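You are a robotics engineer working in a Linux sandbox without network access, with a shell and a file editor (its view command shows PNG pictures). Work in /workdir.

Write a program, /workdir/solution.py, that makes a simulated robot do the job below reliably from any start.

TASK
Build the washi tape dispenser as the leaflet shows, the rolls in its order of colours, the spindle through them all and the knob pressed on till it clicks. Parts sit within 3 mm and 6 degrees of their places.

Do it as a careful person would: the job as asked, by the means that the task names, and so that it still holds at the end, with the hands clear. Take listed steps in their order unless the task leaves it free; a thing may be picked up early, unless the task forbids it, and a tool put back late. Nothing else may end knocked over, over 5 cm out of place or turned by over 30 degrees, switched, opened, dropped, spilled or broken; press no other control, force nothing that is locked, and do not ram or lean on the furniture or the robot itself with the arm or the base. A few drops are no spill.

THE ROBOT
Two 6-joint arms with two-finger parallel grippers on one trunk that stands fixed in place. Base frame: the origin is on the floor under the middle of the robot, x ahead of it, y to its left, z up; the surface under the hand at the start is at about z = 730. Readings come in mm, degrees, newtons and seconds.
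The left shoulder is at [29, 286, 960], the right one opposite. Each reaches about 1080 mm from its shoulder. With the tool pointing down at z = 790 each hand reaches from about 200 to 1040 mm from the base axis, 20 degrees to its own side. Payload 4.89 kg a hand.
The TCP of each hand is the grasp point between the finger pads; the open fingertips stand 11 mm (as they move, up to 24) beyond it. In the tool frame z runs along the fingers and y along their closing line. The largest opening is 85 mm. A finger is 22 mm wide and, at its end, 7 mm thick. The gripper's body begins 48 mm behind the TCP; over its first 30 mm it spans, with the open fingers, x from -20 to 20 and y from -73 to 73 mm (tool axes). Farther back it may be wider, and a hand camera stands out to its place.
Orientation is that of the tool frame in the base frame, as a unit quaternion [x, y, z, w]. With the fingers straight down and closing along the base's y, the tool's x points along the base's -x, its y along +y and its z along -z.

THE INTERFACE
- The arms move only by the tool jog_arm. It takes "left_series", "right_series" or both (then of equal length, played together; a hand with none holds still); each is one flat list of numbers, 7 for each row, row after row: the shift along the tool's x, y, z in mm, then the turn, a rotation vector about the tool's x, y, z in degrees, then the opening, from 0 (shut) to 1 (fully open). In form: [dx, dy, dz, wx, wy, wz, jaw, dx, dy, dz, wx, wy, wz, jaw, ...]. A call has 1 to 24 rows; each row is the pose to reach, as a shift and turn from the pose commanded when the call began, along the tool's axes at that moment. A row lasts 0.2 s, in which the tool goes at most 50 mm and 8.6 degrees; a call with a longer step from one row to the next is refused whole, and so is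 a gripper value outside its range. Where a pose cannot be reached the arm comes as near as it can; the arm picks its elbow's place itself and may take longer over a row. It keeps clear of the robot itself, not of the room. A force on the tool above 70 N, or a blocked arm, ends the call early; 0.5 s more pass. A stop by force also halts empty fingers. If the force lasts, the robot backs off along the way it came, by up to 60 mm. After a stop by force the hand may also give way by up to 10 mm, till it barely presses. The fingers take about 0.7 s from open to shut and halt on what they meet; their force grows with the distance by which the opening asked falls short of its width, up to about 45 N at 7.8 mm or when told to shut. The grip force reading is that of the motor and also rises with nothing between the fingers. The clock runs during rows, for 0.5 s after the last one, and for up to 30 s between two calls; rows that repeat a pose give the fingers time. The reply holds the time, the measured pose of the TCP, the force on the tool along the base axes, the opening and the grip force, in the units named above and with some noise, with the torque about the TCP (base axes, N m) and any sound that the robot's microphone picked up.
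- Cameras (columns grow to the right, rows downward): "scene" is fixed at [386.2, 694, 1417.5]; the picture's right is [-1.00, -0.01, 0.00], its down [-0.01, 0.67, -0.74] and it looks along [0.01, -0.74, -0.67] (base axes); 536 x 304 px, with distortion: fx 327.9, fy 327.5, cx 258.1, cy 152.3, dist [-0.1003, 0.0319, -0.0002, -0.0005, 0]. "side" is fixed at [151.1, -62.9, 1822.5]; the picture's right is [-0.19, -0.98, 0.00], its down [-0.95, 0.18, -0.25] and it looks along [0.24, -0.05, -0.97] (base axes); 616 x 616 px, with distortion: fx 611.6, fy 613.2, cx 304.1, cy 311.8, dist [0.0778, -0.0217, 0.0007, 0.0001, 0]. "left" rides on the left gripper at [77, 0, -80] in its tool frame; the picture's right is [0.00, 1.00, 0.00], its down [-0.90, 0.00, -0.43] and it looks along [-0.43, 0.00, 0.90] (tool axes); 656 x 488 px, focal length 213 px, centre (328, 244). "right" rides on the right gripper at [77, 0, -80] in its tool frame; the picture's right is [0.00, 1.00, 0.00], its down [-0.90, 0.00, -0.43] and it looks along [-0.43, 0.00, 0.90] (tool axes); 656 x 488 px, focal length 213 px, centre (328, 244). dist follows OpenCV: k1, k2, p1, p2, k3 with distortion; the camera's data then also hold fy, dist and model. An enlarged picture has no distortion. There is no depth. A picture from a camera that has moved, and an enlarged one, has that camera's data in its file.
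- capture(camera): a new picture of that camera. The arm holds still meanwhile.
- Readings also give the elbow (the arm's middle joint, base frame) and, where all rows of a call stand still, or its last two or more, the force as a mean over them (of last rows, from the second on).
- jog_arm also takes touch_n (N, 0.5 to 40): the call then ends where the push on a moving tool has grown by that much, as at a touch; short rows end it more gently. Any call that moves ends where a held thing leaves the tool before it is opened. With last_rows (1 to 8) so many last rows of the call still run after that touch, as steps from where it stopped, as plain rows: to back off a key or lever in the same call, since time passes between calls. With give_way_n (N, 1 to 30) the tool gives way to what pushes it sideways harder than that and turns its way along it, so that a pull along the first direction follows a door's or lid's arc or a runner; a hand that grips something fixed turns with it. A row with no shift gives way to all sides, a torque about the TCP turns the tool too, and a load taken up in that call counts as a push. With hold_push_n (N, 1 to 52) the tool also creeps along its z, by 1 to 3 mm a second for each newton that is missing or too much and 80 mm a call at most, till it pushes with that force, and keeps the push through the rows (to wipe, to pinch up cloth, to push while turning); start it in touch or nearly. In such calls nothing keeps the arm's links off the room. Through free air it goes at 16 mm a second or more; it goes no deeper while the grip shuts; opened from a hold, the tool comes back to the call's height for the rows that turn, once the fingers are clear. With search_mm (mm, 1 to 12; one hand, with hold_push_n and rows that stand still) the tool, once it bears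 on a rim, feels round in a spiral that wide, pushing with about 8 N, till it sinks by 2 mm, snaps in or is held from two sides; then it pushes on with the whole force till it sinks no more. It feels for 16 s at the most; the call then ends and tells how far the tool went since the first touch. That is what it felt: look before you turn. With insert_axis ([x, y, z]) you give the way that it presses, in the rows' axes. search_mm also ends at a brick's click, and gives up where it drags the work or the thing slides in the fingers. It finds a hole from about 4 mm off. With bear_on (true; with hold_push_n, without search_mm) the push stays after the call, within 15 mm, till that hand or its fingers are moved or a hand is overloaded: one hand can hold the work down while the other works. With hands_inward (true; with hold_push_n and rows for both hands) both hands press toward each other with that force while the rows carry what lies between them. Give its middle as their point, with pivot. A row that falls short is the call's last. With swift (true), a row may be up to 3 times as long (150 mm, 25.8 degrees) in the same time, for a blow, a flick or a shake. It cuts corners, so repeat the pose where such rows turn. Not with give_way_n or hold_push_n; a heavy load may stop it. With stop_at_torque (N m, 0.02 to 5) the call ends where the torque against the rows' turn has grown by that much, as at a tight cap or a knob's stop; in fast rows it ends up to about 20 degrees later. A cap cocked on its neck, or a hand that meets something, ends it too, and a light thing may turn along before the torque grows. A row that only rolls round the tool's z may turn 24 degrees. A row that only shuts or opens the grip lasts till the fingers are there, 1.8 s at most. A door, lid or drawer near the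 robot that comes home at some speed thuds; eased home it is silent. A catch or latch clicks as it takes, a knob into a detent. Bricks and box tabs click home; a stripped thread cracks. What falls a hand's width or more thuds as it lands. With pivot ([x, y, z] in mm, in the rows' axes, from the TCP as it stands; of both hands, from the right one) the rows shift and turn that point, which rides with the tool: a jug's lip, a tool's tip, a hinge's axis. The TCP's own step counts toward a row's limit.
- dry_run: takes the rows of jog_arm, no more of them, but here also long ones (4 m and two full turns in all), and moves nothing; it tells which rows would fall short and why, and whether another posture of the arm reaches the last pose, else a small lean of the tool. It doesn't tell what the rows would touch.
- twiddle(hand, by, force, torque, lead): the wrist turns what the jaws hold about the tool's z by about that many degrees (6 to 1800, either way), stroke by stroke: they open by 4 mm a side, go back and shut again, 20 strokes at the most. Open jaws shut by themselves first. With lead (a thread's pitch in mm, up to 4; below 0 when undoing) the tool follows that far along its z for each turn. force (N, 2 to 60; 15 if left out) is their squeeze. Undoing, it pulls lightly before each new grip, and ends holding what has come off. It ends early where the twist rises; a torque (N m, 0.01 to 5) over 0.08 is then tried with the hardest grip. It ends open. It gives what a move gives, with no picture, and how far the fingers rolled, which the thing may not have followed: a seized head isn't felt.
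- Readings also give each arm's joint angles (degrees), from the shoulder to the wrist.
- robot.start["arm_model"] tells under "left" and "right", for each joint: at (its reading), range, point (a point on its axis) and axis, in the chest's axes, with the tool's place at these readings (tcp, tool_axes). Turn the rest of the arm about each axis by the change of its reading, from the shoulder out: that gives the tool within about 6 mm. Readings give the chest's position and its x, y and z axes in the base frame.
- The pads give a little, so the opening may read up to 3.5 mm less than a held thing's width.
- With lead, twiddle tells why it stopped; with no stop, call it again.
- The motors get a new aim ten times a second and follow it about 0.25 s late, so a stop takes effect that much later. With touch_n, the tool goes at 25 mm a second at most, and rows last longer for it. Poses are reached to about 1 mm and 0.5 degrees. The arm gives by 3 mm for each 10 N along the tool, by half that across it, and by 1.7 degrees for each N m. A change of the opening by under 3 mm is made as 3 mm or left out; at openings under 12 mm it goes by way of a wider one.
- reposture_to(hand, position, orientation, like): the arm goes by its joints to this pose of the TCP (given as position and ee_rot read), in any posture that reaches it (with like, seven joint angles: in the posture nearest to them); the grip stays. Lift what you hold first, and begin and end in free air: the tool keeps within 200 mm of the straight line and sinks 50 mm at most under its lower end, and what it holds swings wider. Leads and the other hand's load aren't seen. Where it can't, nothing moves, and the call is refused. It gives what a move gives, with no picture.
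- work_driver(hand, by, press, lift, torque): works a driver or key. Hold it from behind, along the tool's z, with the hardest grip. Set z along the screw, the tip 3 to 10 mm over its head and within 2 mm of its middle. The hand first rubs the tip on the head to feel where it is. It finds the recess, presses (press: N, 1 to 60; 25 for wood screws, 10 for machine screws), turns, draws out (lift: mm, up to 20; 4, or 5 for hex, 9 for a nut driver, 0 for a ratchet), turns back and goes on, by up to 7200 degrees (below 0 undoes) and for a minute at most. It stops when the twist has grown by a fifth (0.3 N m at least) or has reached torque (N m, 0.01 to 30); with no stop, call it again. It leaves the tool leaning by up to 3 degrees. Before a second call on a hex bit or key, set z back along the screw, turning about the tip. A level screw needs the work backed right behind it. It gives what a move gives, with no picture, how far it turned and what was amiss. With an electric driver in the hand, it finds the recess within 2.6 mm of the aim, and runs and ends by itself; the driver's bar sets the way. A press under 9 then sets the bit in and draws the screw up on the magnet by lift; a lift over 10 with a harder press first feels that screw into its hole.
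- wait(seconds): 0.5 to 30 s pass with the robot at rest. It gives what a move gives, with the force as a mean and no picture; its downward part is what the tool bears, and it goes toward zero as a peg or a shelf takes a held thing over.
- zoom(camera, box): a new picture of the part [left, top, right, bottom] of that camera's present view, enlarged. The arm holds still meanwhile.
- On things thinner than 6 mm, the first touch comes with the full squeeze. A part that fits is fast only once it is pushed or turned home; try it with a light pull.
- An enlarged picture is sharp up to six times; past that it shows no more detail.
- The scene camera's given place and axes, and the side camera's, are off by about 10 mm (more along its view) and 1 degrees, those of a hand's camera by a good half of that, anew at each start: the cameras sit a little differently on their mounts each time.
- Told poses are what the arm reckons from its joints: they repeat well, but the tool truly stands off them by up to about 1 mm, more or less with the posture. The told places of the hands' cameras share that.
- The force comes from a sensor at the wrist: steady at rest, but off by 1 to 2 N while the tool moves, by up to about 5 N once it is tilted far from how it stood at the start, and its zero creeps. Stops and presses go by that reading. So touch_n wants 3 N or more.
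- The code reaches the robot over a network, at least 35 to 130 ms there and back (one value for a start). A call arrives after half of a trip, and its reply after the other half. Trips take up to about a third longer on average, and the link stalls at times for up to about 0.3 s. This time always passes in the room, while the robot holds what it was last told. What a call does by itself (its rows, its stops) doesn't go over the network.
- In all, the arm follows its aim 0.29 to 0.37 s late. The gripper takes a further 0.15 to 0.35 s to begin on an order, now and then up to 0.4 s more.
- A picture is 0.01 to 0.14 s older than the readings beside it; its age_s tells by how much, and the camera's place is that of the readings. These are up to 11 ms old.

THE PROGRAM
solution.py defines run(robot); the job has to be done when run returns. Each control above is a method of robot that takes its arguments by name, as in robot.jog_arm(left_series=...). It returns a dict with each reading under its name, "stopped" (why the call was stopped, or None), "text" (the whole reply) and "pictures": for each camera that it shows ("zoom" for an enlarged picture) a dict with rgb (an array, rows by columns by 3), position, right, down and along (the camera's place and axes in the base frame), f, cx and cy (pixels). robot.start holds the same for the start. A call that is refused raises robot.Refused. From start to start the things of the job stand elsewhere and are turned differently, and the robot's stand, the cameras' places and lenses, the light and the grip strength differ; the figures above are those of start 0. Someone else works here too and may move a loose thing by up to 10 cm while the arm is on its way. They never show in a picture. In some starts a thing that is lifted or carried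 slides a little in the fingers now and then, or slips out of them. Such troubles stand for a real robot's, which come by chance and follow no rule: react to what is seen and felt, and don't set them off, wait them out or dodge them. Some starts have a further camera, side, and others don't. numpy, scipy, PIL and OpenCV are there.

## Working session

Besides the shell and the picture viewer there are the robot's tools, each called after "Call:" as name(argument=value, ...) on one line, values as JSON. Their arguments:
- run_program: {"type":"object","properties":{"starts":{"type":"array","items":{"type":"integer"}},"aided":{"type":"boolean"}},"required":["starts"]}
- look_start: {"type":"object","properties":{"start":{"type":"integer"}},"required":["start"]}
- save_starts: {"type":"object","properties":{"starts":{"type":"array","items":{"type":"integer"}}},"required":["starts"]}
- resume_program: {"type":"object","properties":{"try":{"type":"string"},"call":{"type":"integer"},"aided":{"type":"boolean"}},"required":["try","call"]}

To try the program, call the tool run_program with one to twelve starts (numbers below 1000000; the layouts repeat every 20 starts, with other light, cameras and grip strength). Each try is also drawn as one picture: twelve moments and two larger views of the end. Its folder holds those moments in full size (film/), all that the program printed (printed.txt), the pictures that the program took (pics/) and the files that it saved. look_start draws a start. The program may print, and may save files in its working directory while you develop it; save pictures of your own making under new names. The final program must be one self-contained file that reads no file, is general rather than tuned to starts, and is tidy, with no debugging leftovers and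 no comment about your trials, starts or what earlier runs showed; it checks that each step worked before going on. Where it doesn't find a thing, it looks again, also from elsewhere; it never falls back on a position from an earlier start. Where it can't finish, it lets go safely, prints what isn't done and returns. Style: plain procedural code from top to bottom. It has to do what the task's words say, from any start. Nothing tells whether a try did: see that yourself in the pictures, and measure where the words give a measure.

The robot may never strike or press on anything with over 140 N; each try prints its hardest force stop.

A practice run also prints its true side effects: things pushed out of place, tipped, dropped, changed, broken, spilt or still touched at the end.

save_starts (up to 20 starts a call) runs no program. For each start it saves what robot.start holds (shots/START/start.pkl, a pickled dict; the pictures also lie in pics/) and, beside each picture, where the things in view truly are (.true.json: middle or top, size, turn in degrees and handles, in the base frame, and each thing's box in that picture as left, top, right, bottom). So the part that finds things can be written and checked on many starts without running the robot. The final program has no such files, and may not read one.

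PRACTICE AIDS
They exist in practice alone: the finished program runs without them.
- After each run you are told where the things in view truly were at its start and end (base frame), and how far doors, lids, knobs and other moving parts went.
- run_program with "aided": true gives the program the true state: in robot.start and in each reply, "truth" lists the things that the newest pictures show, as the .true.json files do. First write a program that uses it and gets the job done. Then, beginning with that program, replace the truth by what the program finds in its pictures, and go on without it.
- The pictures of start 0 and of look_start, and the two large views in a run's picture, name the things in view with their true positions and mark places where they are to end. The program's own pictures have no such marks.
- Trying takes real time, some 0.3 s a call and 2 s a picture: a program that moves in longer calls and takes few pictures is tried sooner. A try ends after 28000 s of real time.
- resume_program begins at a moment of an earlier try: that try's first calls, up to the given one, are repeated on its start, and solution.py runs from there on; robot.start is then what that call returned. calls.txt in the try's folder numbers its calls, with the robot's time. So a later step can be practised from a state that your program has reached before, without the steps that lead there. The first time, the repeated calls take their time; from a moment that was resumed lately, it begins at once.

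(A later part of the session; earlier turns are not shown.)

```bash
cd /workdir/dev; cat p1_shapes.py p2_motion.py
```

```text
"""Builds the washi tape dispenser: cheeks, rolls, spindle, knob, back rail and front bar.

Lengths are mm and angles degrees. A pose is a 4 x 4 matrix in the robot's base frame.
Every part is found in the hand cameras' pictures by fitting a model of its shape.
"""
import itertools

import cv2
import numpy as np
from scipy.ndimage import gaussian_filter1d
from scipy.optimize import least_squares
from scipy.spatial.transform import Rotation

# ---------------------------------------------------------------- poses

UP = np.array([0.0, 0.0, 1.0])


def shift(x=0.0, y=0.0, z=0.0):
    pose = np.eye(4)
    pose[:3, 3] = x, y, z
    return pose


def twist(step):
    """The pose for a shift and a rotation vector."""
    pose = shift(*step[:3])
    pose[:3, :3] = Rotation.from_rotvec(step[3:], degrees=True).as_matrix()
    return pose


def untwist(pose):
    return np.r_[pose[:3, 3], Rotation.from_matrix(pose[:3, :3]).as_rotvec(degrees=True)]


def turn(axis, angle):
    return twist(np.eye(6)[3 + 'xyz'.index(axis)] * angle)


def inverse(pose):
    return np.linalg.inv(pose)


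def carry(pose, points):
    return np.asarray(points, float) @ pose[:3, :3].T + pose[:3, 3]


def placed(pose, point):
    """The same orientation at another point."""
    return shift(*(point - pose[:3, 3])) @ pose


def raised(pose, height):
    return shift(z=height) @ pose


def length(vectors):
    return np.linalg.norm(vectors, axis=-1)


def angle_between(a, b):
    return np.degrees(np.arctan2(length(np.cross(a, b)), np.dot(a, b)))


def swing(a, b):
    """The smallest turn that takes direction a to direction b."""
    axis = np.cross(a, b)
    return twist(np.r_[0, 0, 0, axis / max(length(axis), 1e-9) * angle_between(a, b)])


def heading(vector):
    return np.degrees(np.arctan2(vector[1], vector[0]))


def down(yaw=0.0, lean=0.0):
    """Fingers downward. At yaw 0 the camera is on the robot's side; a lean raises the camera."""
    return turn('z', yaw) @ turn('y', 180 + lean)


def tilt_of(pose):
    """How far the fingers are from pointing straight down."""
    return angle_between(pose[:3, 2], -UP)


# ---------------------------------------------------------------- shapes

MAP_SCALE = 4
MAP_BORDER = 25


def ring(radius):
    angles = np.linspace(0, 2 * np.pi, 48, endpoint=False)
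    return radius * np.c_[np.cos(angles), np.sin(angles)]


def box(u0, u1, v0, v1):
    return np.array([(u0, v0), (u1, v0), (u1, v1), (u0, v1)], float)


def mirrored(half):
    """An outline from its right half, listed from the bottom up."""
    return np.vstack([half, np.array(half)[::-1] * [-1, 1]])


def prism(colour, axis, low, high, outline, *holes):
    """An anticlockwise outline with holes, drawn out along an axis, with a map of distances to it."""
    loops = [np.array(outline, float)] + [hole[::-1] for hole in holes]
    origin = loops[0].min(0) - MAP_BORDER
    width, height = ((np.ptp(loops[0], axis=0) + 2 * MAP_BORDER) * MAP_SCALE).astype(int)
    mask = np.zeros((height, width), np.uint8)
    for index, loop in enumerate(loops):
        cv2.fillPoly(mask, [np.round((loop - origin) * MAP_SCALE).astype(np.int32)], int(index == 0))
    distance = cv2.distanceTransform(1 - mask, cv2.DIST_L2, 5) - cv2.distanceTransform(mask, cv2.DIST_L2, 5)
    order = {'x': [1, 2, 0], 'y': [0, 2, 1], 'z': [0, 1, 2]}[axis]
    return dict(colour=colour, order=order, low=low, high=high, loops=loops, origin=origin, map=distance / MAP_SCALE)


def gap(prisms, points):
    """The distance of points from a solid, below zero inside; it is capped far from the solid."""
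    nearest = np.full(points.shape[:-1], float(MAP_BORDER))
    for piece in prisms:
        u, v, w = (points[..., index] for index in piece['order'])
        rows, columns = piece['map'].shape
        across = piece['map'][((v - piece['origin'][1]) * MAP_SCALE + 0.5).clip(0, rows - 1).astype(int),
                              ((u - piece['origin'][0]) * MAP_SCALE + 0.5).clip(0, columns - 1).astype(int)]
        nearest = np.minimum(nearest, np.maximum(across, np.maximum(piece['low'] - w, w - piece['high'])))
    return nearest


def spread(low, high, spacing):
    count = max(1, round((high - low) / spacing))
    return low + (np.arange(count) + 0.5) * (high - low) / count


def solid(spacing, *prisms):
    """A shape made of prisms, with samples on its edges and on its faces.

    An edge sample is a point, the edge's direction and the normals of the two faces that meet there.
    A face sample is a point and its normal. Each sample has the colour of its prism.
    """
    edges, faces, edge_colours, face_colours = [], [], [], []
    for piece in prisms:
        low, high, own_edges, own_faces = piece['low'], piece['high'], [], []
        for loop in piece['loops']:
            sides = np.roll(loop, -1, 0) - loop
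            along = np.c_[sides / length(sides)[:, None], np.zeros(len(loop))]
            outward = np.cross(along, UP)
            for i, corner in enumerate(loop):
                for w in spread(low, high, spacing):
                    own_edges.append([(*corner, w), UP, outward[i - 1], outward[i]])
                for s in spread(0, length(sides[i]), spacing):
                    point = corner + s * along[i, :2]
                    own_edges += [[(*point, low), along[i], outward[i], -UP], [(*point, high), along[i], outward[i], UP]]
                    own_faces += [[(*point, w), outward[i]] for w in spread(low, high, spacing)]
        (u0, v0), (u1, v1) = piece['loops'][0].min(0), piece['loops'][0].max(0)
        for point in itertools.product(spread(u0, u1, spacing), spread(v0, v1, spacing)):
            if piece['map'][tuple(((point - piece['origin']) * MAP_SCALE).astype(int)[::-1])] < -0.6:
                own_faces += [[(*point, low), -UP], [(*point, high), UP]]
        back = np.argsort(piece['order'])
        edges.append(np.array(own_edges)[..., back])
        faces.append(np.array(own_faces).reshape(-1, 2, 3)[..., back])
        edge_colours += [piece['colour']] * len(own_edges)
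        face_colours += [piece['colour']] * len(own_faces)
    edges, faces = np.vstack(edges), np.vstack(faces)
    point, _, first, second = edges.transpose(1, 0, 2)
    bare_edges = gap(prisms, point + 0.6 * (first + second)) > 0
    bare_faces = gap(prisms, faces[:, 0] + 0.8 * faces[:, 1]) > 0
    seam = (gap(prisms, point + 0.7 * (first - second)) < 0) & (np.abs((first * second).sum(1)) < 0.1)
    return dict(prisms=list(prisms), radius=length(point).max(), edges=edges[bare_edges], faces=faces[bare_faces],
                seam=seam[bare_edges], edge_colours=np.array(edge_colours)[bare_edges],
                face_colours=np.array(face_colours)[bare_faces])


def roll_shape(colour):
    return solid(2.5, prism(colour, 'z', -7.5, 7.5, ring(21.5), ring(16.9)),
                 prism('wood', 'z', -7.5, 7.5, ring(16.9), ring(15.4)))


def bar_shape(colour):
    return solid(3, prism(colour, 'z', -6, 6, mirrored([(8, -87.5), (8, -82.5), (5, -82.5), (5, 82.5), (8, 82.5), (8, 87.5)])))


MAT_Z, TABLE_Z = 738.0, 730.0
MAT_CENTRE, MAT_HALF = np.array([20.0, 0.0]), np.array([160.0, 400.0])
AXIS_HEIGHT, SLOT_Y, POCKET_PITCH, NOTCH_X, BAR_HEIGHT = 41.0, 76.5, 19.2, 33.0, 54.0
ROLLS = ('pink', 'orange', 'yellow', 'green', 'teal', 'blue', 'purple')

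SHAPES = {colour: roll_shape(colour) for colour in ROLLS}
SHAPES['rail'], SHAPES['bar'] = bar_shape('brown'), bar_shape('gold')
SHAPES['knob'] = solid(2.5, prism('red', 'z', -8, 8, ring(17)))
SHAPES['spindle'] = solid(4, prism('red', 'z', -91, -77.6, ring(17)), prism('wood', 'z', -77.6, 81.5, ring(12)),
                          prism('wood', 'z', 81.5, 92.6, ring(6)))
SHAPES['cheek'] = solid(3, prism('white', 'y', -4, 4, mirrored(
    [(26, 0), (28, 2), (28, 10), (44, 10), (44, 50), (39.7, 50), (38.5, 48.8), (38.5, 40), (27.5, 40), (27.5, 48.8),
     (26.3, 50), (20, 50), (12, 57)]) - [0, 33.5], ring(13)))
SHAPES['base'] = solid(
    4, prism('wood', 'z', 0, 17.2, mirrored([(44, -98), (48.2, -96.2), (50, -92), (50, 92), (48.2, 96.2), (44, 98)]),
             box(-28.5, 28.5, -81, -72), box(-28.5, 28.5, 72, 81)),
    prism('wood', 'y', -68, 68, mirrored([(22.3, 15), (22.3, 28), (19.6, 28), (4.2, 17.2)])),
    *[prism('wood', 'y', y - 1.2, y + 1.2, box(-19, 19, 16, 26.7)) for y in POCKET_PITCH * np.arange(-3.5, 4)])
SHAPES['blocks'] = solid(4, *[
    prism('wood', 'z', 0, 9, (np.array([(51, 74), (59, 74), (59, 108), (25, 108), (25, 100), (51, 100)]) * [x, y])[::x * y])
    for x in (-1, 1) for y in (-1, 1)])
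SHAPES['board'] = solid(4, *SHAPES['base']['prisms'], *SHAPES['blocks']['prisms'])

FINGER = [prism('black', 'x', -11, 11, [(0, -75), (34, -75), (34, -46), (15, -22), (7, -8), (7, 0), (0, 0)]),
          prism('black', 'x', -20, 20, [(0, -75), (30, -75), (30, -46), (6, -46)])]
PALM = solid(14, prism('black', 'x', -20, 20, box(-73, 73, -78, -42)), prism('black', 'z', -300, -78, box(-45, 45, -45, 45)),
             prism('black', 'y', -22, 22, [(45, -112), (106, -112), (106, -92), (96, -71), (45, -71)]))
FINGER_POINTS = solid(7, *FINGER)['edges'][:, 0]


def tip_reach(width):
    """How far the fingertips stand beyond the TCP at an opening."""
    return np.interp(width, [0, 20, 43, 60, 85], [24, 23.7, 22, 19, 11])


def finger_poses(width):
    return [turn('z', yaw) @ shift(0, width / 2, tip_reach(width)) for yaw in (0, 180)]


def hand_points(width):
    return np.vstack([PALM['edges'][:, 0]] + [carry(pose, FINGER_POINTS) for pose in finger_poses(width)])


# ---------------------------------------------------------------- what is known

SIDE = {'left': 1, 'right': -1}
OTHER = {'left': 'right', 'right': 'left'}
ORDER = ('left cheek', 'right cheek', *ROLLS, 'spindle', 'knob', 'rail', 'bar')
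TIME_LIMIT = 2400.0                         # no new attempt is begun after this time
MOST_TILT = 68.0                            # a hand that leans more brings its wrist too near the table
COMPLIANCE = np.array([0.15, 0.15, 0.3])    # mm that a hand gives for each newton, along the tool's axes

robot = None      # the interface
reading = {}      # the newest readings
aim = {}          # hand -> the pose last commanded
opening = {}      # hand -> the opening last commanded
mount = {}        # hand -> the correction of its camera's place
load = {}         # hand -> (name, pose in the tool frame) of the part that it holds
where = {}        # name -> pose of a part at rest; also 'board' and 'base'
mistaken = []     # names and poses that a second look did not bear out
failed = {}       # name -> closing directions of the grasps that failed on it
unloaded = {}     # hand -> its force reading before it touched anything
handled = set()   # the parts that have been picked up, and so may lie any way up
heard = set()     # the sounds since the knob was picked up
done = set()      # the parts that have been seen in their places


class Trouble(Exception):
    """A step did not go as planned; the job is taken up again after a new look."""


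def kind(name):
    return 'roll' if name in ROLLS else 'rail' if name == 'bar' else name.split()[-1]


def shape_of(name):
    return SHAPES[name.split()[-1]]


def tool(hand):
    pose = shift(*reading[hand + '_position'])
    pose[:3, :3] = Rotation.from_quat(reading[hand + '_ee_rot']).as_matrix()
    return pose


def force(hand):
    return np.array(reading[hand + '_wrist_force'], float)


def on_board(x=0.0, y=0.0, z=0.0):
    return carry(where['board'], [x, y, z])


def seat(name):
    """Where a part belongs."""
    if kind(name) == 'cheek':
        return where['base'] @ shift(0, SLOT_Y * SIDE[name.split()[0]], AXIS_HEIGHT)
    if kind(name) == 'roll':
        return where['base'] @ shift(0, POCKET_PITCH * (3 - ROLLS.index(name)), AXIS_HEIGHT) @ turn('x', 90)
    if kind(name) == 'rail':
        return where['base'] @ shift(NOTCH_X if name == 'rail' else -NOTCH_X, 0, BAR_HEIGHT)
    return where['base'] @ shift(0, {'spindle': -3.5, 'knob': 87.5}[name], AXIS_HEIGHT - 0.5) @ turn('x', -90)


def near_seat(name, pose):
    """Whether a part is in or close to its place; the spindle may stand out along its axis."""
    offset = (pose - seat(name))[:3, 3] * [1, 0.1 if name == 'spindle' else 1, 1]
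    return length(offset) < 12


WALL_Y = -610.0
FIXTURES = (SHAPES['blocks']['prisms']
            + [prism('wood', 'z', 0, 12, box(x - 10, x + 10, 196, 244)) for x in (-75, 5)]
            + [prism('wood', 'z', 0, 12, box(116, 144, y - 5.5, y + 5.5)) for y in (-39.5, 58.5)]
            + [prism('wood', 'z', 0, 7, box(78, 152, y - 3, y + 3)) for y in (195, 295)])


def floor_height(points):
    """The height of the mat or the table under points."""
    local = carry(inverse(where['board']), points)
    return np.where((np.abs(local[..., :2] - MAT_CENTRE) < MAT_HALF + 1).all(-1), MAT_Z, TABLE_Z)


def fallen(name, pose):
    """The pose in which a part has dropped straight down onto the mat or the table."""
    points = carry(pose, shape_of(name)['edges'][:, 0])
    return raised(pose, (floor_height(points) - points[:, 2]).max())


def clearance(points, ignore=()):
    """For each set of points, the least distance to the leaflet, the wall, the board's fittings and the parts."""
    local = carry(inverse(where['board']), points)
    x, y, z = local[..., 0], local[..., 1], local[..., 2]
    leaflet = np.maximum.reduce([195 + 0.36 * z - x, np.abs(y) - 275, z - 265])
    room = np.minimum.reduce([leaflet, y - WALL_Y, gap(FIXTURES, local)])
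    for name, pose in where.items():
        if name != 'board' and name not in ignore:
            near = length(points - pose[:3, 3]) < shape_of(name)['radius'] + MAP_BORDER
            room[near] = np.minimum(room[near], gap(shape_of(name)['prisms'], carry(inverse(pose), points[near])))
    return room.min(-1)


# ---------------------------------------------------------------- moving


def rows_for(hand, poses):
    """A hand's rows for a path. Past half a turn the rotation vector grows on instead of flipping."""
    rows, turned = [], np.zeros(3)
    for pose in poses:
        step = untwist(inverse(aim[hand]) @ pose)
        turned = min(step[3:], step[3:] * (1 - 360 / max(length(step[3:]), 1)), key=lambda vector: length(vector - turned))
        rows += [*step[:3], *turned, opening[hand] / 85]
    return {hand + '_series': [float(value) for value in rows]}


def play(paths, **options):
    """One call of the arms, with a list of poses for each hand that moves. Tells whether they got to the end."""
    series = {key: rows for hand in paths for key, rows in rows_for(hand, paths[hand]).items()}
    reading.update(robot.jog_arm(**series, **options))
    heard.update(sound for sound in ('snap', 'click') if sound in reading['text'])
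    arrived = not reading['stopped'] and 'out of reach' not in reading['text']
    for hand, poses in paths.items():
        if arrived:
            aim[hand] = poses[-1]
        elif "row's line" in reading['text']:
            way, gone = (poses[-1] - aim[hand])[:3, 3], (tool(hand) - aim[hand])[:3, 3]
            aim[hand] = placed(poses[0], aim[hand][:3, 3] + way * (gone @ way) / (way @ way + 1e-9))
        else:
            aim[hand] = tool(hand)
    for hand in SIDE.keys() - paths.keys():
        if not arrived:
            aim[hand] = placed(aim[hand], tool(hand)[:3, 3])
    for hand, (name, grip) in list(load.items()):
        if reading[hand + '_width'] < opening[hand] + 1.2:
            del load[hand]
            where[name] = fallen(name, tool(hand) @ grip)
            raise Trouble('the %s slipped out of the fingers' % name)
    return arrived


def jog(hand, poses, **options):
    """Follows a path of any length. The rows are relative, so the aim is kept true by the readings."""
    for first in range(0, len(poses), 20):
        start = aim[hand]
        if not play({hand: poses[first:first + 20]}, **options):
            return False
        far = length((aim[hand] - start)[:3, 3]) > 100
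        error = untwist(inverse(aim[hand]) @ tool(hand))
        aim[hand] = aim[hand] @ twist(error * np.repeat([0.9 if far else 0.5, 0.25], 3))
    return True


def between(start, goal, count):
    """Poses from start to goal: the tool's axis swings the short way while the tool spins about it."""
    tilt = untwist(swing(start[:3, 2], goal[:3, 2]))
    spin = untwist(inverse(twist(tilt) @ start) @ goal)[5]
    return [placed(twist(tilt * t) @ start @ turn('z', spin * t), start[:3, 3] * (1 - t) + goal[:3, 3] * t)
            for t in np.arange(1, count + 1) / count]


def line(start, goal, stride=40.0):
    step = untwist(inverse(start) @ goal)
    return between(start, goal, int(max(length(step[:3]) / stride, length(step[3:]) / 7)) + 1)


def move(hand, goal, stride=40.0):
    """Moves straight through free air."""
    if not jog(hand, line(aim[hand], goal, stride)):
        raise Trouble('the %s arm was stopped' % hand)


def feel(hand, goal, touch=4.0, stride=4.0):
    """Moves straight until something is touched. Gives the way that was left."""
    if jog(hand, line(aim[hand], goal, stride), touch_n=touch):
        return 0.0
    return length(goal[:3, 3] - tool(hand)[:3, 3])


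def set_jaws(hand, width):
    opening[hand] = width
    play({hand: [aim[hand]]})
    return reading[hand + '_width']


def wrist_offset(hand, pose):
    """The level vector from the arm's first axis to its wrist."""
    return carry(pose, [0, 0, -242])[:2] - [60, 420 * SIDE[hand]]


def arm_plane(hand, pose):
    """The turn of the upright plane in which the arm bends, and how far out in it the wrist is."""
    offset = wrist_offset(hand, pose)
    radius = max(length(offset), 135)
    return turn('z', heading(offset) + SIDE[hand] * np.degrees(np.arcsin(134 / radius))), np.sqrt(radius ** 2 - 134 ** 2)


def wrist_turn(hand, pose):
    """The angle of the arm's last joint."""
    return heading(np.cross(arm_plane(hand, pose)[0][:3, 1], pose[:3, 2]) @ pose[:3, :3])


def wall_room(hand, pose):
    """How far the end of the forearm stays from the wall."""
    plane, out = arm_plane(hand, pose)
    end = carry(plane, [out - 100 * abs(pose[2, 2]), 0, 0]) + [60, 420 * SIDE[hand], MAT_Z]
    return carry(inverse(where['board']), end)[1] - WALL_Y - 65


def awkwardness(hand, pose):
    """A cost that grows near the wall, near either shoulder, and near the limits of reach and of the last joint."""
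    radius, turned = length(wrist_offset(hand, pose)), abs(wrist_turn(hand, pose))
    excess = [320 - radius, 2 * (280 - radius), radius - 870, 2 * (radius - 910), turned - 120, 5 * (turned - 160),
              2 * (400 - length(wrist_offset(OTHER[hand], pose))), 25 - wall_room(hand, pose)]
    return np.maximum(excess, 0).sum()


def effort(hand, pose):
    return awkwardness(hand, pose) + 0.08 * abs(wrist_turn(hand, pose) - wrist_turn(hand, aim[hand]))


def reachable(hand, poses):
    if max(tilt_of(pose) for pose in poses) > max(MOST_TILT, tilt_of(aim[hand]) + 1):
        return False
    if min(wall_room(hand, pose) for pose in poses) < min(0, wall_room(hand, aim[hand]) - 1):
        return False
    picks = np.unique(np.linspace(0, len(poses) - 1, 24).round().astype(int))
    return 'fall short' not in robot.dry_run(**rows_for(hand, [poses[i] for i in picks]))['text']


def swept_points(hand, poses):
    points = hand_points(max(opening[hand], reading[hand + '_width']))
    if hand in load:
        name, grip = load[hand]
        points = np.vstack([points, carry(grip, shape_of(name)['edges'][::9, 0])])
    return np.array([carry(pose, points) for pose in poses])


def crossing(hand, start, goal):
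    """A level path that keeps away from the arm's own axis and turns the last joint evenly."""
    least = min(330, length(wrist_offset(hand, start)), length(wrist_offset(hand, goal)))
    count = len(line(start, goal))
    while count < 100:
        poses = []
        turns = np.linspace(wrist_turn(hand, start), wrist_turn(hand, goal), count + 1)[1:]
        for pose, turned in zip(between(start, goal, count), turns):
            offset = wrist_offset(hand, pose)
            pose = shift(*offset * max(0, least / length(offset) - 1)) @ pose
            poses.append(pose @ turn('z', wrist_turn(hand, pose) - turned))
        steps = np.array([untwist(inverse(a) @ b) for a, b in zip([start] + poses, poses)])
        if length(steps[:, :3]).max() < 45 and length(steps[:, 3:]).max() < 8.4:
            return poses
        count += 1 + count // 5
    raise Trouble('the %s arm found no smooth way' % hand)


def travel(hand, goal, then=()):
    """Goes up, across and down to a pose, as low as is safe. Where it can't, it stays and says so."""
    start = aim[hand]
    if tilt_of(goal) > MOST_TILT:
        return False
    for height in max(start[2, 3], goal[2, 3]) + np.array([0, 20, 40, 70, 110, 170, 260]):
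        above_start, above_goal = raised(start, height - start[2, 3]), raised(goal, height - goal[2, 3])
        across = crossing(hand, above_start, above_goal)
        points = swept_points(hand, across)
        if points[..., 2].min() > MAT_Z + 24 and clearance(points).min() > 10:
            path = line(start, above_start) * bool(height > start[2, 3] + 1) + across
            path += line(above_goal, goal, 25) * bool(height > goal[2, 3] + 1)
            if not reachable(hand, path + list(then)):
                return False
            if not jog(hand, path):
                raise Trouble('the %s arm was stopped on its way' % hand)
            return True
    return False


def go(hand, goal, then=()):
    if not travel(hand, goal, then):
        raise Trouble('the %s arm found no way' % hand)


def park(hand):
    x, y, _ = on_board(-110, 360 * SIDE[hand])
    rest = shift(max(x, 420), y, 930) @ down()
    if length(aim[hand][:3, 3] - rest[:3, 3]) > 5:
        go(hand, rest)


def make_room(hand):
    if OTHER[hand] not in load:
        park(OTHER[hand])
```

```bash
cd /workdir/dev; cat p7_grip.py
```

```text
# ---------------------------------------------------------------- taking and holding

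SPINS = [turn('z', angle) for angle in range(0, 360, 15)]
SYMMETRIES = {'roll': SPINS + [spin @ turn('x', 180) for spin in SPINS], 'knob': SPINS, 'spindle': SPINS,
              'cheek': [np.eye(4), turn('z', 180)], 'rail': [turn(axis, angle) for axis, angle in zip('xxyz', (0, 180, 180, 180))]}
RIM_GRIP = turn('x', -90) @ down(-90) @ shift(-2, 0, -13.5)
TOP_GRIP = shift(z=28.5) @ down()


def bar_grip(along, lean=0):
    return shift(y=along) @ down(90, lean) @ shift(z=-21.5)


GRIPS = {  # the tool's pose in the part's frame, a cost, the part's width between the fingers, and the opening to come with
    'roll': [(down(0, lean) @ shift(z=-16.5), 20 + abs(lean) + 60 * (lean > 30), 43, 57) for lean in (0, 15, -15, 28, -28, 45)]
            + [(RIM_GRIP, 0, 43, 57)],
    'knob': [(down(0, -30) @ shift(3, 0, -19.5), 0, 34, 48)],
    'spindle': [(shift(z=-56) @ turn('x', 90) @ down(-90, 30) @ shift(z=-16), 0, 24, 38)],
    'cheek': [(TOP_GRIP, 0, 8, 22)] + [(shift(z=z) @ turn('x', 90) @ down(yaw) @ shift(z=-17), cost, width, wide)
                                       for z, cost, width, wide in ((-36, 30, 56, 68), (19, 60, 55, 59.5)) for yaw in (90, -90)],
    'rail': [(bar_grip(along, lean), abs(along) + abs(lean), 10, 25) for along in (0, 15, -15, 30, -30) for lean in (0, 15, -15)]
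            + [(turn('y', 90) @ bar_grip(along), 5 + abs(abs(along) - 22), 12, 25) for along in (22, -22, 5, -5, 40, -40)]}
PASSES = {  # a part's turn when the right hand offers it, the ways to take it, its width, and the opening to come with
    'roll': (turn('x', 60), [RIM_GRIP], 42, 60),
    'cheek': (turn('x', -30), [TOP_GRIP, turn('z', 180) @ TOP_GRIP], 8, 24),
    'rail': (turn('x', -30) @ turn('z', 90), [turn('z', yaw) @ bar_grip(along) for yaw in (0, 180)
                                              for along in (10, -10, 28, -28, 45, -45)], 10, 26)}

SLIDES = [(0, z, angle) for z in (0, 5, 10, 15) for angle in (0, 15, -15, 35, -35)] + [(6, 0, 0), (-6, 0, 0), (0, -5, 0)]


def aligned(name, pose, like):
    """Of the poses that put a part in the same place, the one that is turned most like another pose."""
    if kind(name) in ('cheek', 'rail'):
        return min((pose @ same for same in SYMMETRIES[kind(name)]), key=lambda p: length(untwist(inverse(like) @ p)[3:]))
    flipped = kind(name) == 'roll' and pose[:3, 2] @ like[:3, 2] < 0
    return placed(swing(like[:3, 2], pose[:3, 2] * (-1 if flipped else 1)) @ like, pose[:3, 3])


def squeeze_for(name):
    """The opening to ask for: the rolls are held lightly, all else firmly."""
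    return 37.5 if kind(name) == 'roll' else 0


def grasps(name, hand):
    """The best ways for a hand to take a part where it lies: cost, tool pose, the part's width and the opening."""
    pose, options = where[name], []
    if kind(name) not in ('cheek', 'rail'):
        pose = aligned(name, pose, turn('z', heading(pose[:3, 2]) + 90) @ turn('x', 90))
    for same, (grip, cost, width, wide) in itertools.product(SYMMETRIES[kind(name)], GRIPS[kind(name)]):
        grasp = pose @ same @ grip
        tilt, slant = tilt_of(grasp), abs(90 - angle_between(grasp[:3, 1], UP))
        if tilt > (64 if name == 'knob' else 55) or slant > 40:
            continue
        points = carry(grasp, np.vstack([hand_points(width), hand_points(wide)]))
        sunk = max(0, (floor_height(points) + 1.2 - points[:, 2]).max() / np.cos(np.radians(tilt)))
        grasp = grasp @ shift(z=-sunk)
        room = clearance(np.array([carry(grasp @ shift(z=z), hand_points(wide)) for z in (0, -20, -45)]), [name]).min()
        if sunk < 7 and room > -1:
            cost += 0.2 * tilt + 0.5 * slant + 5 * sunk + 12 * max(0, 6 - room) + effort(hand, grasp)
            cost += sum(60 * np.exp(-(angle_between(grasp[:3, 1], axis) / 25) ** 2) for axis in failed.get(name, []))
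            options.append((cost, grasp, width, wide))
    return sorted(options, key=lambda option: option[0])[:12]


def approach(name, hands):
    """Brings a hand, open, to just above a part."""
    handicap = 1000 if name in ('spindle', 'knob') else 60
    options = [(cost + handicap * (hand != usual_hand(name)), hand, *rest) for hand in hands for cost, *rest in grasps(name, hand)]
    for _, hand, grasp, width, wide in sorted(options, key=lambda option: option[0]):
        make_room(hand)
        opening[hand] = wide
        if travel(hand, grasp @ shift(z=-45), then=[grasp]):
            return hand, grasp, width, wide
    raise Trouble('no hand can get at the %s' % name)


def take(name, view):
    """Picks up a part that a picture has just shown."""
    hand, *_ = approach(name, SIDE)
    second = close_look(hand, name)
    where[name], _ = refine([second, view], name, where[name])
    note('hover', name, where[name], match([second], name, where[name]))  # DBG
    if match([second], name, where[name]) < 0.4:
        mistaken.append((name, where[name]))
        raise Trouble('the %s is no longer where it was' % name)
    hand, grasp, width, wide = approach(name, [hand])
    handled.add(name)
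    blocked = feel(hand, grasp, touch=5, stride=4) > 3
    if blocked or abs(set_jaws(hand, squeeze_for(name)) - width) > 4:
        failed.setdefault(name, []).extend([grasp[:3, 1], -grasp[:3, 1]])
        set_jaws(hand, wide)
        move(hand, grasp @ shift(z=-45), 15)
        raise Trouble('the fingers did not get hold of the %s' % name)
    print('  took', name, hand, reading[hand + '_width'], untwist(inverse(tool(hand)) @ grasp).round(1), 'tilt %.0f' % tilt_of(grasp))  # DBG
    load[hand] = name, shift(*(inverse(tool(hand)) @ grasp)[:3, 3] * [1, 0, 1]) @ inverse(grasp) @ where.pop(name)
    move(hand, raised(aim[hand], 30), 10)


def check_load(hand, also=np.zeros((0, 3))):
    """Measures how a part sits in the fingers. Gives the picture, which takes in some more points."""
    name, grip = load[hand]
    shape, blockers = shape_of(name), others(name)
    view = photo(hand, np.vstack([carry(tool(hand) @ grip, 1.4 * shape['edges'][::5, 0]), also]))

    def fitted(guess, reaches, weight):
        pose = fit([view], shape, guess, [4, 1, 4, 1, 6, 1], reaches, blockers, tool(hand))
        return weight * agreement(view, shape, pose, blockers), pose

    found = [fitted(tool(hand) @ grip, reaches, 1) for reaches in (NARROW, WIDE)]
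    for x, z, angle in SLIDES:
        found.append(fitted(tool(hand) @ shift(x, 0, 18 + z) @ turn('y', angle) @ shift(z=-18) @ grip, WIDE, 0.93))
    found.append(fitted(max(found, key=lambda item: item[0])[1], WIDE[1:], 0.95))
    best = max(found, key=lambda item: item[0])
    if best[0] < 0.3:
        raise Trouble('the %s cannot be made out in the fingers' % name)
    print('  held', name, '%.2f' % best[0], untwist(inverse(tool(hand)) @ aligned(name, best[1], tool(hand) @ grip) @ inverse(placed(grip, np.zeros(3))) @ shift(*-grip[:3, 3]))[3:].round(1), (inverse(tool(hand)) @ best[1])[:3, 3].round(1), grip[:3, 3].round(1))  # DBG
    load[hand] = name, inverse(tool(hand)) @ best[1]
    return view


def tool_for(hand, pose, attitude):
    """The tool pose, turned about like attitude, that brings the held part to a pose."""
    name, grip = load[hand]
    return aligned(name, pose, attitude @ grip) @ inverse(grip)


def release(hand, slack):
    """Opens the fingers a little, least where they may be in a cheek's notches, and notes where the part stays."""
    name, grip = load.pop(hand)
    where[name], width = tool(hand) @ grip, reading[hand + '_width']
    set_jaws(hand, width + (4.5 if width > 50 else slack))


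def hand_solids(pose, width):
    """The shapes and poses of a hand's palm and fingers."""
    return [(PALM, pose)] + [(dict(prisms=FINGER, radius=85), pose @ finger) for finger in finger_poses(width)]


def meetings(giver):
    """Where and how the held part can change hands, best first: the part's pose and the taker's grip."""
    taker, (name, _) = OTHER[giver], load[giver]
    offer, grips, _, wide = PASSES[kind(name)]
    attitude, options = turn('x', -60 * SIDE[giver]) @ down(), []
    offer = turn('z', 180 * (giver == 'left')) @ offer
    solids = hand_solids(tool_for(giver, offer, attitude), reading[giver + '_width'])
    grips = [grip for grip in grips if kind(name) == 'roll' or min(
        gap(shape['prisms'], carry(inverse(pose) @ offer @ grip, hand_points(wide))).min() for shape, pose in solids) > 5]
    for x, y, z in itertools.product((0, -60, 60, 120), (135, 170, 100), (85, 115, 145)):
        meeting = shift(*on_board(x, y * SIDE[giver], z)) @ offer
        giving = tool_for(giver, meeting, attitude)
        points = swept_points(giver, [giving])
        if clearance(points)[0] > 12 and points[..., 2].min() > MAT_Z + 25:
            cost = awkwardness(giver, giving) + 0.1 * abs(x) + 0.2 * abs(y - 135) + z
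            options += [(cost + effort(taker, meeting @ grip) + abs(grip[1, 3]), meeting, grip) for grip in grips]
    for _, meeting, grip in sorted(options, key=lambda option: option[0]):
        if clearance(carry(meeting @ grip, hand_points(wide + 4))[None])[0] > 12:
            yield meeting, grip


def hand_over(giver):
    """Passes a part that is held the wrong way to the other hand, which takes it at right angles to the first."""
    taker, (name, _) = OTHER[giver], load[giver]
    attitude, (*_, width, wide) = turn('x', -60 * SIDE[giver]) @ down(), PASSES[kind(name)]
    make_room(giver)
    for meeting, grip in itertools.islice(meetings(giver), 8):
        if travel(giver, tool_for(giver, meeting, attitude)):
            break
    else:
        raise Trouble('the hands have no place to meet')
    check_load(giver)
    move(giver, tool_for(giver, meeting, attitude))
    opening[taker] = wide
    go(taker, meeting @ grip @ shift(z=-50), then=[meeting @ grip])
    held, shape = tool(giver) @ load[giver][1], shape_of(name)
    view = photo(taker, carry(held, 1.7 * shape['edges'][::5, 0]))
    blockers = others(name) + hand_solids(tool(giver), reading[giver + '_width'])[1:]
    seen = fit([view], shape, held, [2, 2, 2, 3, 2, 2], WIDE[1:], blockers, np.eye(4))
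    print('  meet', (seen - held)[:3, 3].round(1), untwist(inverse(seen) @ held)[3:].round(1))  # DBG
    taking = aligned(name, seen, meeting) @ grip
    blocked = feel(taker, taking, touch=6, stride=5) > 3
    if blocked or abs(set_jaws(taker, squeeze_for(name)) - width) > 2.5:
        set_jaws(taker, wide)
        move(taker, taking @ shift(z=-60), 15)
        raise Trouble('the other hand did not get hold of the %s' % name)
    release(giver, 14)
    del where[name]
    load[taker] = name, inverse(tool(taker)) @ seen
    move(giver, aim[giver] @ shift(z=-55), 20)
    park(giver)
    return taker


def set_down(hand):
    """Puts the held part down on a free spot of the mat, where it can be taken again."""
    name, grip = load[hand]
    make_room(hand)
    rests = RESTS[kind(name)] + [(turn('y', 90), 8, None)] * (kind(name) == 'rail')
    options = [(tool_for(hand, rest, down(yaw)), height) for rest, height, _ in rests for yaw in range(0, 360, 90)]
    attitude, height = min(options, key=lambda option: tilt_of(option[0]) + option[1])
    outline, options = carry(grip, shape_of(name)['edges'][::15, 0]), []
    for x, y, yaw in itertools.product(range(-100, 141, 40), range(-340, 341, 40), range(0, 360, 45)):
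        spot = on_board(x, y, height)
        put, opposite = (shift(*spot) @ turn('z', yaw + half) @ placed(attitude, np.zeros(3)) @ shift(*-grip[:3, 3])
                         for half in (0, 180))
        again = opposite if name == 'knob' and height > 10 else shift(*spot + 20 * UP) @ down()
        cost = effort(hand, put) + 2 * awkwardness(usual_hand(name), again) + 0.2 * length(spot - aim[hand][:3, 3])
        if (floor_height(carry(put, outline)) == MAT_Z).all():
            options.append((cost + 0.5 * max(0, x - 40), put, again))
    options.sort(key=lambda option: option[0])
    free = (put for margin in (20, 6) for _, put, again in options
            if clearance(carry(put, outline)[None])[0] > margin and clearance(swept_points(hand, [put]))[0] > margin
            and clearance(carry(again, hand_points(57))[None])[0] > margin - 10)
    for put in itertools.islice(free, 30):
        if travel(hand, raised(put, 35), then=[put]):
            return lay_down(hand, raised(put, -6))
    raise Trouble('there is no free spot for the %s' % name)


def lay_down(hand, lowest):
    """Lowers the held part until it rests on something, and leaves it there."""
    feel(hand, lowest, stride=3)
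    release(hand, 10)
    move(hand, aim[hand] @ shift(z=-45), 10)
```

```bash
cd /workdir/dev; cat p8_build.py
```

```text
# ---------------------------------------------------------------- building


def is_seated(name):
    """Whether a part lies in its place, as far as a picture from above can tell."""
    error = untwist(inverse(aligned(name, seat(name), where[name])) @ where[name])
    offset = (where[name] - seat(name))[:3, 3]
    if name in handled: print('  seated?', name, offset.round(1), error[3:].round(1))  # DBG
    return length(offset * [1, 1, 0.7]) < 3.5 and length(error[3:] * [1, 0.2 if kind(name) == 'rail' else 1, 1]) < 7


def measure_base(view):
    level = shift(*where['base'][:2, 3], MAT_Z) @ turn('z', heading(where['base'][:3, 0]))
    fits = [fit([view], SHAPES['base'], level, [1.5, 1.5, 1, 0.15, 0.15, 0.7], reaches, others('base'))
            for reaches in (NARROW, WIDE[2:])]
    where['base'] = max(fits, key=lambda pose: agreement(view, SHAPES['base'], pose, others('base')))
    print('  base', untwist(inverse(where['board']) @ where['base']).round(1), '%.2f' % agreement(view, SHAPES['base'], where['base'], others('base')))  # DBG


def aim_at_seat(hand, attitude):
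    """Measures the held part and the base in one picture. Gives the tool pose that seats the part."""
    name, _ = load[hand]
    measure_base(check_load(hand, around(seat(name)[:3, 3] - 20 * UP, 55)))
    return tool_for(hand, seat(name), attitude)


def has_sunk(hand):
    """Whether the held part is down in its seat."""
    name, grip = load[hand]
    return (tool(hand) @ grip - seat(name))[2, 3] < 3.5


def lower_in(hand, yaws, above, slack, aside=0.0):
    """Lowers the held part into its seat. Where it lands on the rim, the hand feels round for the way in."""
    name, _ = load[hand]
    make_room(hand)
    options = [tool_for(hand, seat(name), down(yaw)) for yaw in yaws]
    options.sort(key=lambda pose: effort(hand, pose) - 30 * min(3, clearance(carry(pose, hand_points(45))[None])[0]))
    if not any(travel(hand, raised(goal, above), then=[goal]) for goal in options):
        raise Trouble('the %s arm cannot reach the place of the %s' % (hand, name))
    attitude = aim[hand]
    for nudge in (0, 0.6, -0.6, 1.2, -1.2, 1.8, -1.8):
        goal = shift(y=aside + nudge) @ aim_at_seat(hand, attitude)
        move(hand, raised(goal, above))
        any(feel(hand, raised(goal, height), stride=3) for height in (24, 14, -4))
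        print('  lower', name, nudge, (tool(hand) - goal)[:3, 3].round(1), force(hand))  # DBG
        if kind(name) == 'cheek' and not has_sunk(hand) and tool(hand)[2, 3] < goal[2, 3] + 14:
            play({hand: [aim[hand]] * 2}, hold_push_n=8, search_mm=3, insert_axis=list(-aim[hand][2, :3]))
            aim[hand] = placed(aim[hand], tool(hand)[:3, 3])
            print('  searched', name, (tool(hand) - goal)[:3, 3].round(1), force(hand))  # DBG
        if has_sunk(hand):
            release(hand, slack)
            move(hand, raised(aim[hand], above), 10)
            return
        move(hand, raised(goal, above), 10)
    raise Trouble('the %s does not go into its place' % name)


def fit_cheek(hand):
    hand = hand_over(hand) if reading[hand + '_width'] > 20 else hand
    lower_in(hand, [0], 35, 10)


def fit_roll(hand):
    slant = 90 - abs(90 - tilt_of(load[hand][1]))
    if 33 < slant < 70:
        set_down(hand)
    else:
        hand = hand_over(hand) if slant < 45 else hand
        lower_in(hand, [-90 * SIDE[hand]], 55, 9, aside=-0.45 * SIDE[hand])


def fit_rail(hand):
    """A bar fits the notches only with its narrow side across them. The opening tells which side is held."""
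    (name, grip), on_side = load[hand], reading[hand + '_width'] > 11
    print('  bar width', reading[hand + '_width'])  # DBG
    if on_side == (abs(grip[1, 0]) > 0.7):
        load[hand] = name, grip @ turn('y', 90)
    lower_in(hand_over(hand) if on_side else hand, [-90, 90], 40, 4.5)


def fingertip(hand, point):
    """The tool pose in which the edge of the shut fingertips meets a point at the dispenser's end."""
    return shift(*point) @ down(90 * SIDE[hand], 15) @ shift(-11, 0, -25)


def reach_in(hand, point, distance):
    """Brings a hand's shut fingers to some distance outside a point at the dispenser's end."""
    opening[hand] = 0
    go(hand, fingertip(hand, point + [0, distance * SIDE[hand], 0]), then=[fingertip(hand, point)])
    unloaded[hand] = force(hand)


def back_off(hand):
    move(hand, shift(y=20 * SIDE[hand]) @ aim[hand], 10)


def head_at_home():
    return carry(seat('spindle'), [0, 0, -93])


def push_spindle():
    """Pushes the spindle toward home, and leaves the right hand's shut fingers against its head. Tells how short it is."""
    short = feel('right', fingertip('right', head_at_home()), touch=8, stride=3)
    print('  pushed', round(short, 1), force('right'), force('left'), reading['right_position'], reading['left_position'])  # DBG
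    where['spindle'] = seat('spindle') @ shift(z=-short)
    return short


def push_with_end_raised():
    """Raises the spindle's far end to the left cheek's hole by the last roll, and pushes again."""
    grasp = aligned(ROLLS[0], seat(ROLLS[0]), down(-90) @ inverse(RIM_GRIP)) @ RIM_GRIP
    opening['left'] = 52
    go('left', raised(grasp, 45), then=[grasp])
    if feel('left', grasp, touch=5) < 3:
        set_jaws('left', squeeze_for(ROLLS[0]))
        move('left', raised(grasp, 3.2))
        push_spindle()
        move('left', grasp)
        set_jaws('left', 52)
    move('left', raised(grasp, 45), 10)


def send_home():
    """Pushes the spindle's end through the left cheek, while the left hand keeps that from tipping."""
    brow = carry(seat('left cheek'), [0, 4, 19])
    reach_in('right', head_at_home(), 18 + max(0, (seat('spindle') - where['spindle'])[1, 3]))
    reach_in('left', brow, 25)
    feel('left', fingertip('left', brow), touch=6, stride=3)
    if push_spindle() > 2.5:
        back_off('right')
        back_off('left')
        push_with_end_raised()
    else:
        back_off('left')
    back_off('right')


def fit_spindle(hand):
    """Feeds the spindle through the right cheek and the rolls as far as the fingers allow, then sends it home."""
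    make_room(hand)
    attitude = down(-90, 30)
    go(hand, tool_for(hand, seat('spindle') @ shift(z=-182), attitude))
    goal = aim_at_seat(hand, attitude)
    outside, fed = (shift(*seat('spindle')[:3, 2] * -distance) @ goal for distance in (182, 42))
    back = outside
    for x, z in ((0, 1), (0, 2.5), (0, -0.5), (1.5, 1), (-1.5, 1), (0, 4), (0, -2)):
        feel(hand, shift(x, 0, z) @ back, touch=8)
        short = feel(hand, shift(x, 0, z) @ fed, touch=6)
        print('  fed', x, z, round(short, 1), force(hand))  # DBG
        if short < 3:
            break
        back = shift(*seat('spindle')[:3, 2] * -(short + 8)) @ fed
    else:
        if feel(hand, back, touch=8) + feel(hand, outside, touch=8) < 3:
            raise Trouble('the spindle does not go in')
    release(hand, 14)
    move(hand, aim[hand] @ shift(z=-50), 15)
    send_home()


def press_together():
    """Presses the knob on between both hands, in steps and evenly from both sides, until it clicks."""
    pushes = dict(left=0.0, right=0.0)
    for _ in range(30):
        if heard or max(pushes.values()) > 55:
            break
        paths = {}
        for hand in SIDE:
            axes, more = aim[hand][:3, :3], np.clip(4 + 0.7 * (pushes[OTHER[hand]] - pushes[hand]), -2, 6)
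            paths[hand] = [shift(*axes @ (COMPLIANCE * axes[1] * -SIDE[hand] * more)) @ aim[hand]] * 2
        play(paths)
        pushes = {hand: (force(hand) - unloaded[hand])[1] * SIDE[hand] for hand in SIDE}
        print('   press %.1f %.1f' % tuple(pushes.values()), reading['left_position'], reading['right_position'], heard)  # DBG
    play({hand: [placed(aim[hand], tool(hand)[:3, 3])] * 2 for hand in SIDE})


def shows_hole(view, pose):
    """Whether the knob's face that ought to be plain has the hole in it."""
    spots = np.vstack([np.c_[ring(radius), np.full(48, 8)] for radius in (1, 3, 5, 7, 9)])
    light = sample(view['image'], project(view, carry(pose, spots))).sum(-1)
    print('  hole?', np.percentile(light, [10, 50, 90]).round(2))  # DBG
    return np.percentile(light, 10) < 0.8 * np.percentile(light, 90)


def fit_knob(hand):
    """Slides the knob onto the spindle's peg and presses it on, with the right hand backing the spindle."""
    if shows_hole(check_load(hand), tool(hand) @ load[hand][1]):
        load[hand] = 'knob', load[hand][1] @ turn('x', 180)
        return set_down(hand)
    attitude, outside = down(90, 60), shift(y=16)
    heard.clear()
    reach_in('right', head_at_home(), 18)
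    go(hand, shift(0, 25, 0) @ tool_for(hand, seat('knob'), attitude), then=[tool_for(hand, seat('knob'), attitude)])
    for x, z in ((0, 0), (0, 1.5), (0, -1.5), (1.5, 0), (-1.5, 0), (0, 3), (0, -3)):
        if push_spindle() > 3:
            break
        goal = shift(x, 0, z) @ aim_at_seat(hand, attitude)
        move(hand, outside @ goal)
        unloaded[hand] = force(hand)
        feel(hand, shift(y=-2) @ goal, stride=1.5)
        short = (tool(hand) - goal + fingertip('right', head_at_home()) - tool('right'))[1, 3]
        print('  knob on', x, z, round(short, 1), (tool(hand) - goal)[:3, 3].round(1), force(hand))  # DBG
        if short < 5:
            press_together()
            release(hand, 12)
            move(hand, aim[hand] @ shift(z=-45), 10)
            return back_off('right')
        move(hand, outside @ goal, 5)
    back_off('right')
    raise Trouble('the knob does not go onto the peg')


def press_knob():
    """Presses a knob that sits loose on the peg, with the shut fingers of both hands."""
    face = carry(seat('knob'), [0, 0, 8])
    reach_in('right', head_at_home(), 25)
    push_spindle()
    reach_in('left', face, 25)
    feel('left', fingertip('left', face - [0, 3, 0]), stride=2)
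    press_together()
    for hand in SIDE:
        back_off(hand)


FITTERS = {'cheek': fit_cheek, 'roll': fit_roll, 'spindle': fit_spindle, 'knob': fit_knob, 'rail': fit_rail}


def put_right(names):
    """Looks over parts that were built in, and goes back to those that have been disturbed since."""
    middle = on_board(z=AXIS_HEIGHT)
    view = photo(look_down(hands_for(names[-1], middle), middle, 200), around(middle, 100, 20))
    shares = {name: painted(view, shape_of(name), seat(name), others(name)) for name in names}
    print('  review', {name: round(float(share), 2) for name, share in shares.items()})  # DBG
    return all(build_in(name) for name in names if shares[name] < (0.6 if kind(name) == 'rail' else 0.3))


def advance(name):
    """Does the next thing that a part needs. Tells whether it was seen to be in its place."""
    if not load:
        threaded = name in where and near_seat(name, where[name])
        if name == 'spindle' and not threaded and not put_right(ORDER[:ORDER.index(name)]):
            raise Trouble('the cheeks and rolls are not ready for the spindle')
        view = locate(name)
        if is_seated(name) and (name != 'knob' or heard):
            return True
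        if name == 'spindle' and near_seat(name, where[name]):
            send_home()
        elif name == 'knob' and near_seat(name, where[name]):
            press_knob()
        else:
            take(name, view)
    for hand in list(load):
        if load[hand][0] != name or name in ('spindle', 'knob') and hand != usual_hand(name):
            set_down(hand)
        else:
            FITTERS[kind(name)](hand)
    return False


def attempt(step, *arguments):
    """Runs a step and gives its result; where it runs into trouble, says so and gives None."""
    try:
        return step(*arguments)
    except (Trouble, robot.Refused) as trouble:
        print('%.0f s: %s' % (reading['time'], trouble))


def regain_bearings():
    """Finds the board anew, in case it has been shifted with all that lies on it."""
    old = where['board']
    get_bearings()
    where.update({name: where['board'] @ inverse(old) @ where[name] for name in ORDER if name in where})


def build_in(name):
    """Works at a part until it is seen in its place. One that stays in the hand through troubles is taken anew."""
    if name in globals().get('SKIP', ()) and name in done: return SKIP.remove(name) or True  # DBG
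    done.discard(name)
    troubles = 0
    for _ in range(12):
        if reading['time'] > TIME_LIMIT:
            break
        outcome = attempt(advance, name)
        if outcome:
            done.add(name)
            return True
        troubles = troubles + 1 if outcome is None else 0
        if troubles > 1 and load:
            attempt(set_down, next(iter(load)))
        if troubles == 4 and not load:
            attempt(regain_bearings)
    return False


def run(interface):
    global robot
    robot = interface
    reading.update(robot.start)
    if any(attempt(get_bearings) for _ in range(2)):
        attempt(survey)
        if all(build_in(name) for name in ORDER):
            attempt(put_right, ORDER[ORDER.index('spindle'):])
        for hand in list(load):
            attempt(set_down, hand)
        for hand in list(load):
            attempt(lay_down, hand, raised(aim[hand], TABLE_Z - aim[hand][2, 3]))
        for hand in SIDE:
            attempt(park, hand)
    left_to_do = [name for name in ORDER if name not in done]
    print('Not done: ' + ', '.join(left_to_do) if left_to_do else 'The dispenser is built.')
    print('end', reading['time'])  # DBG
```

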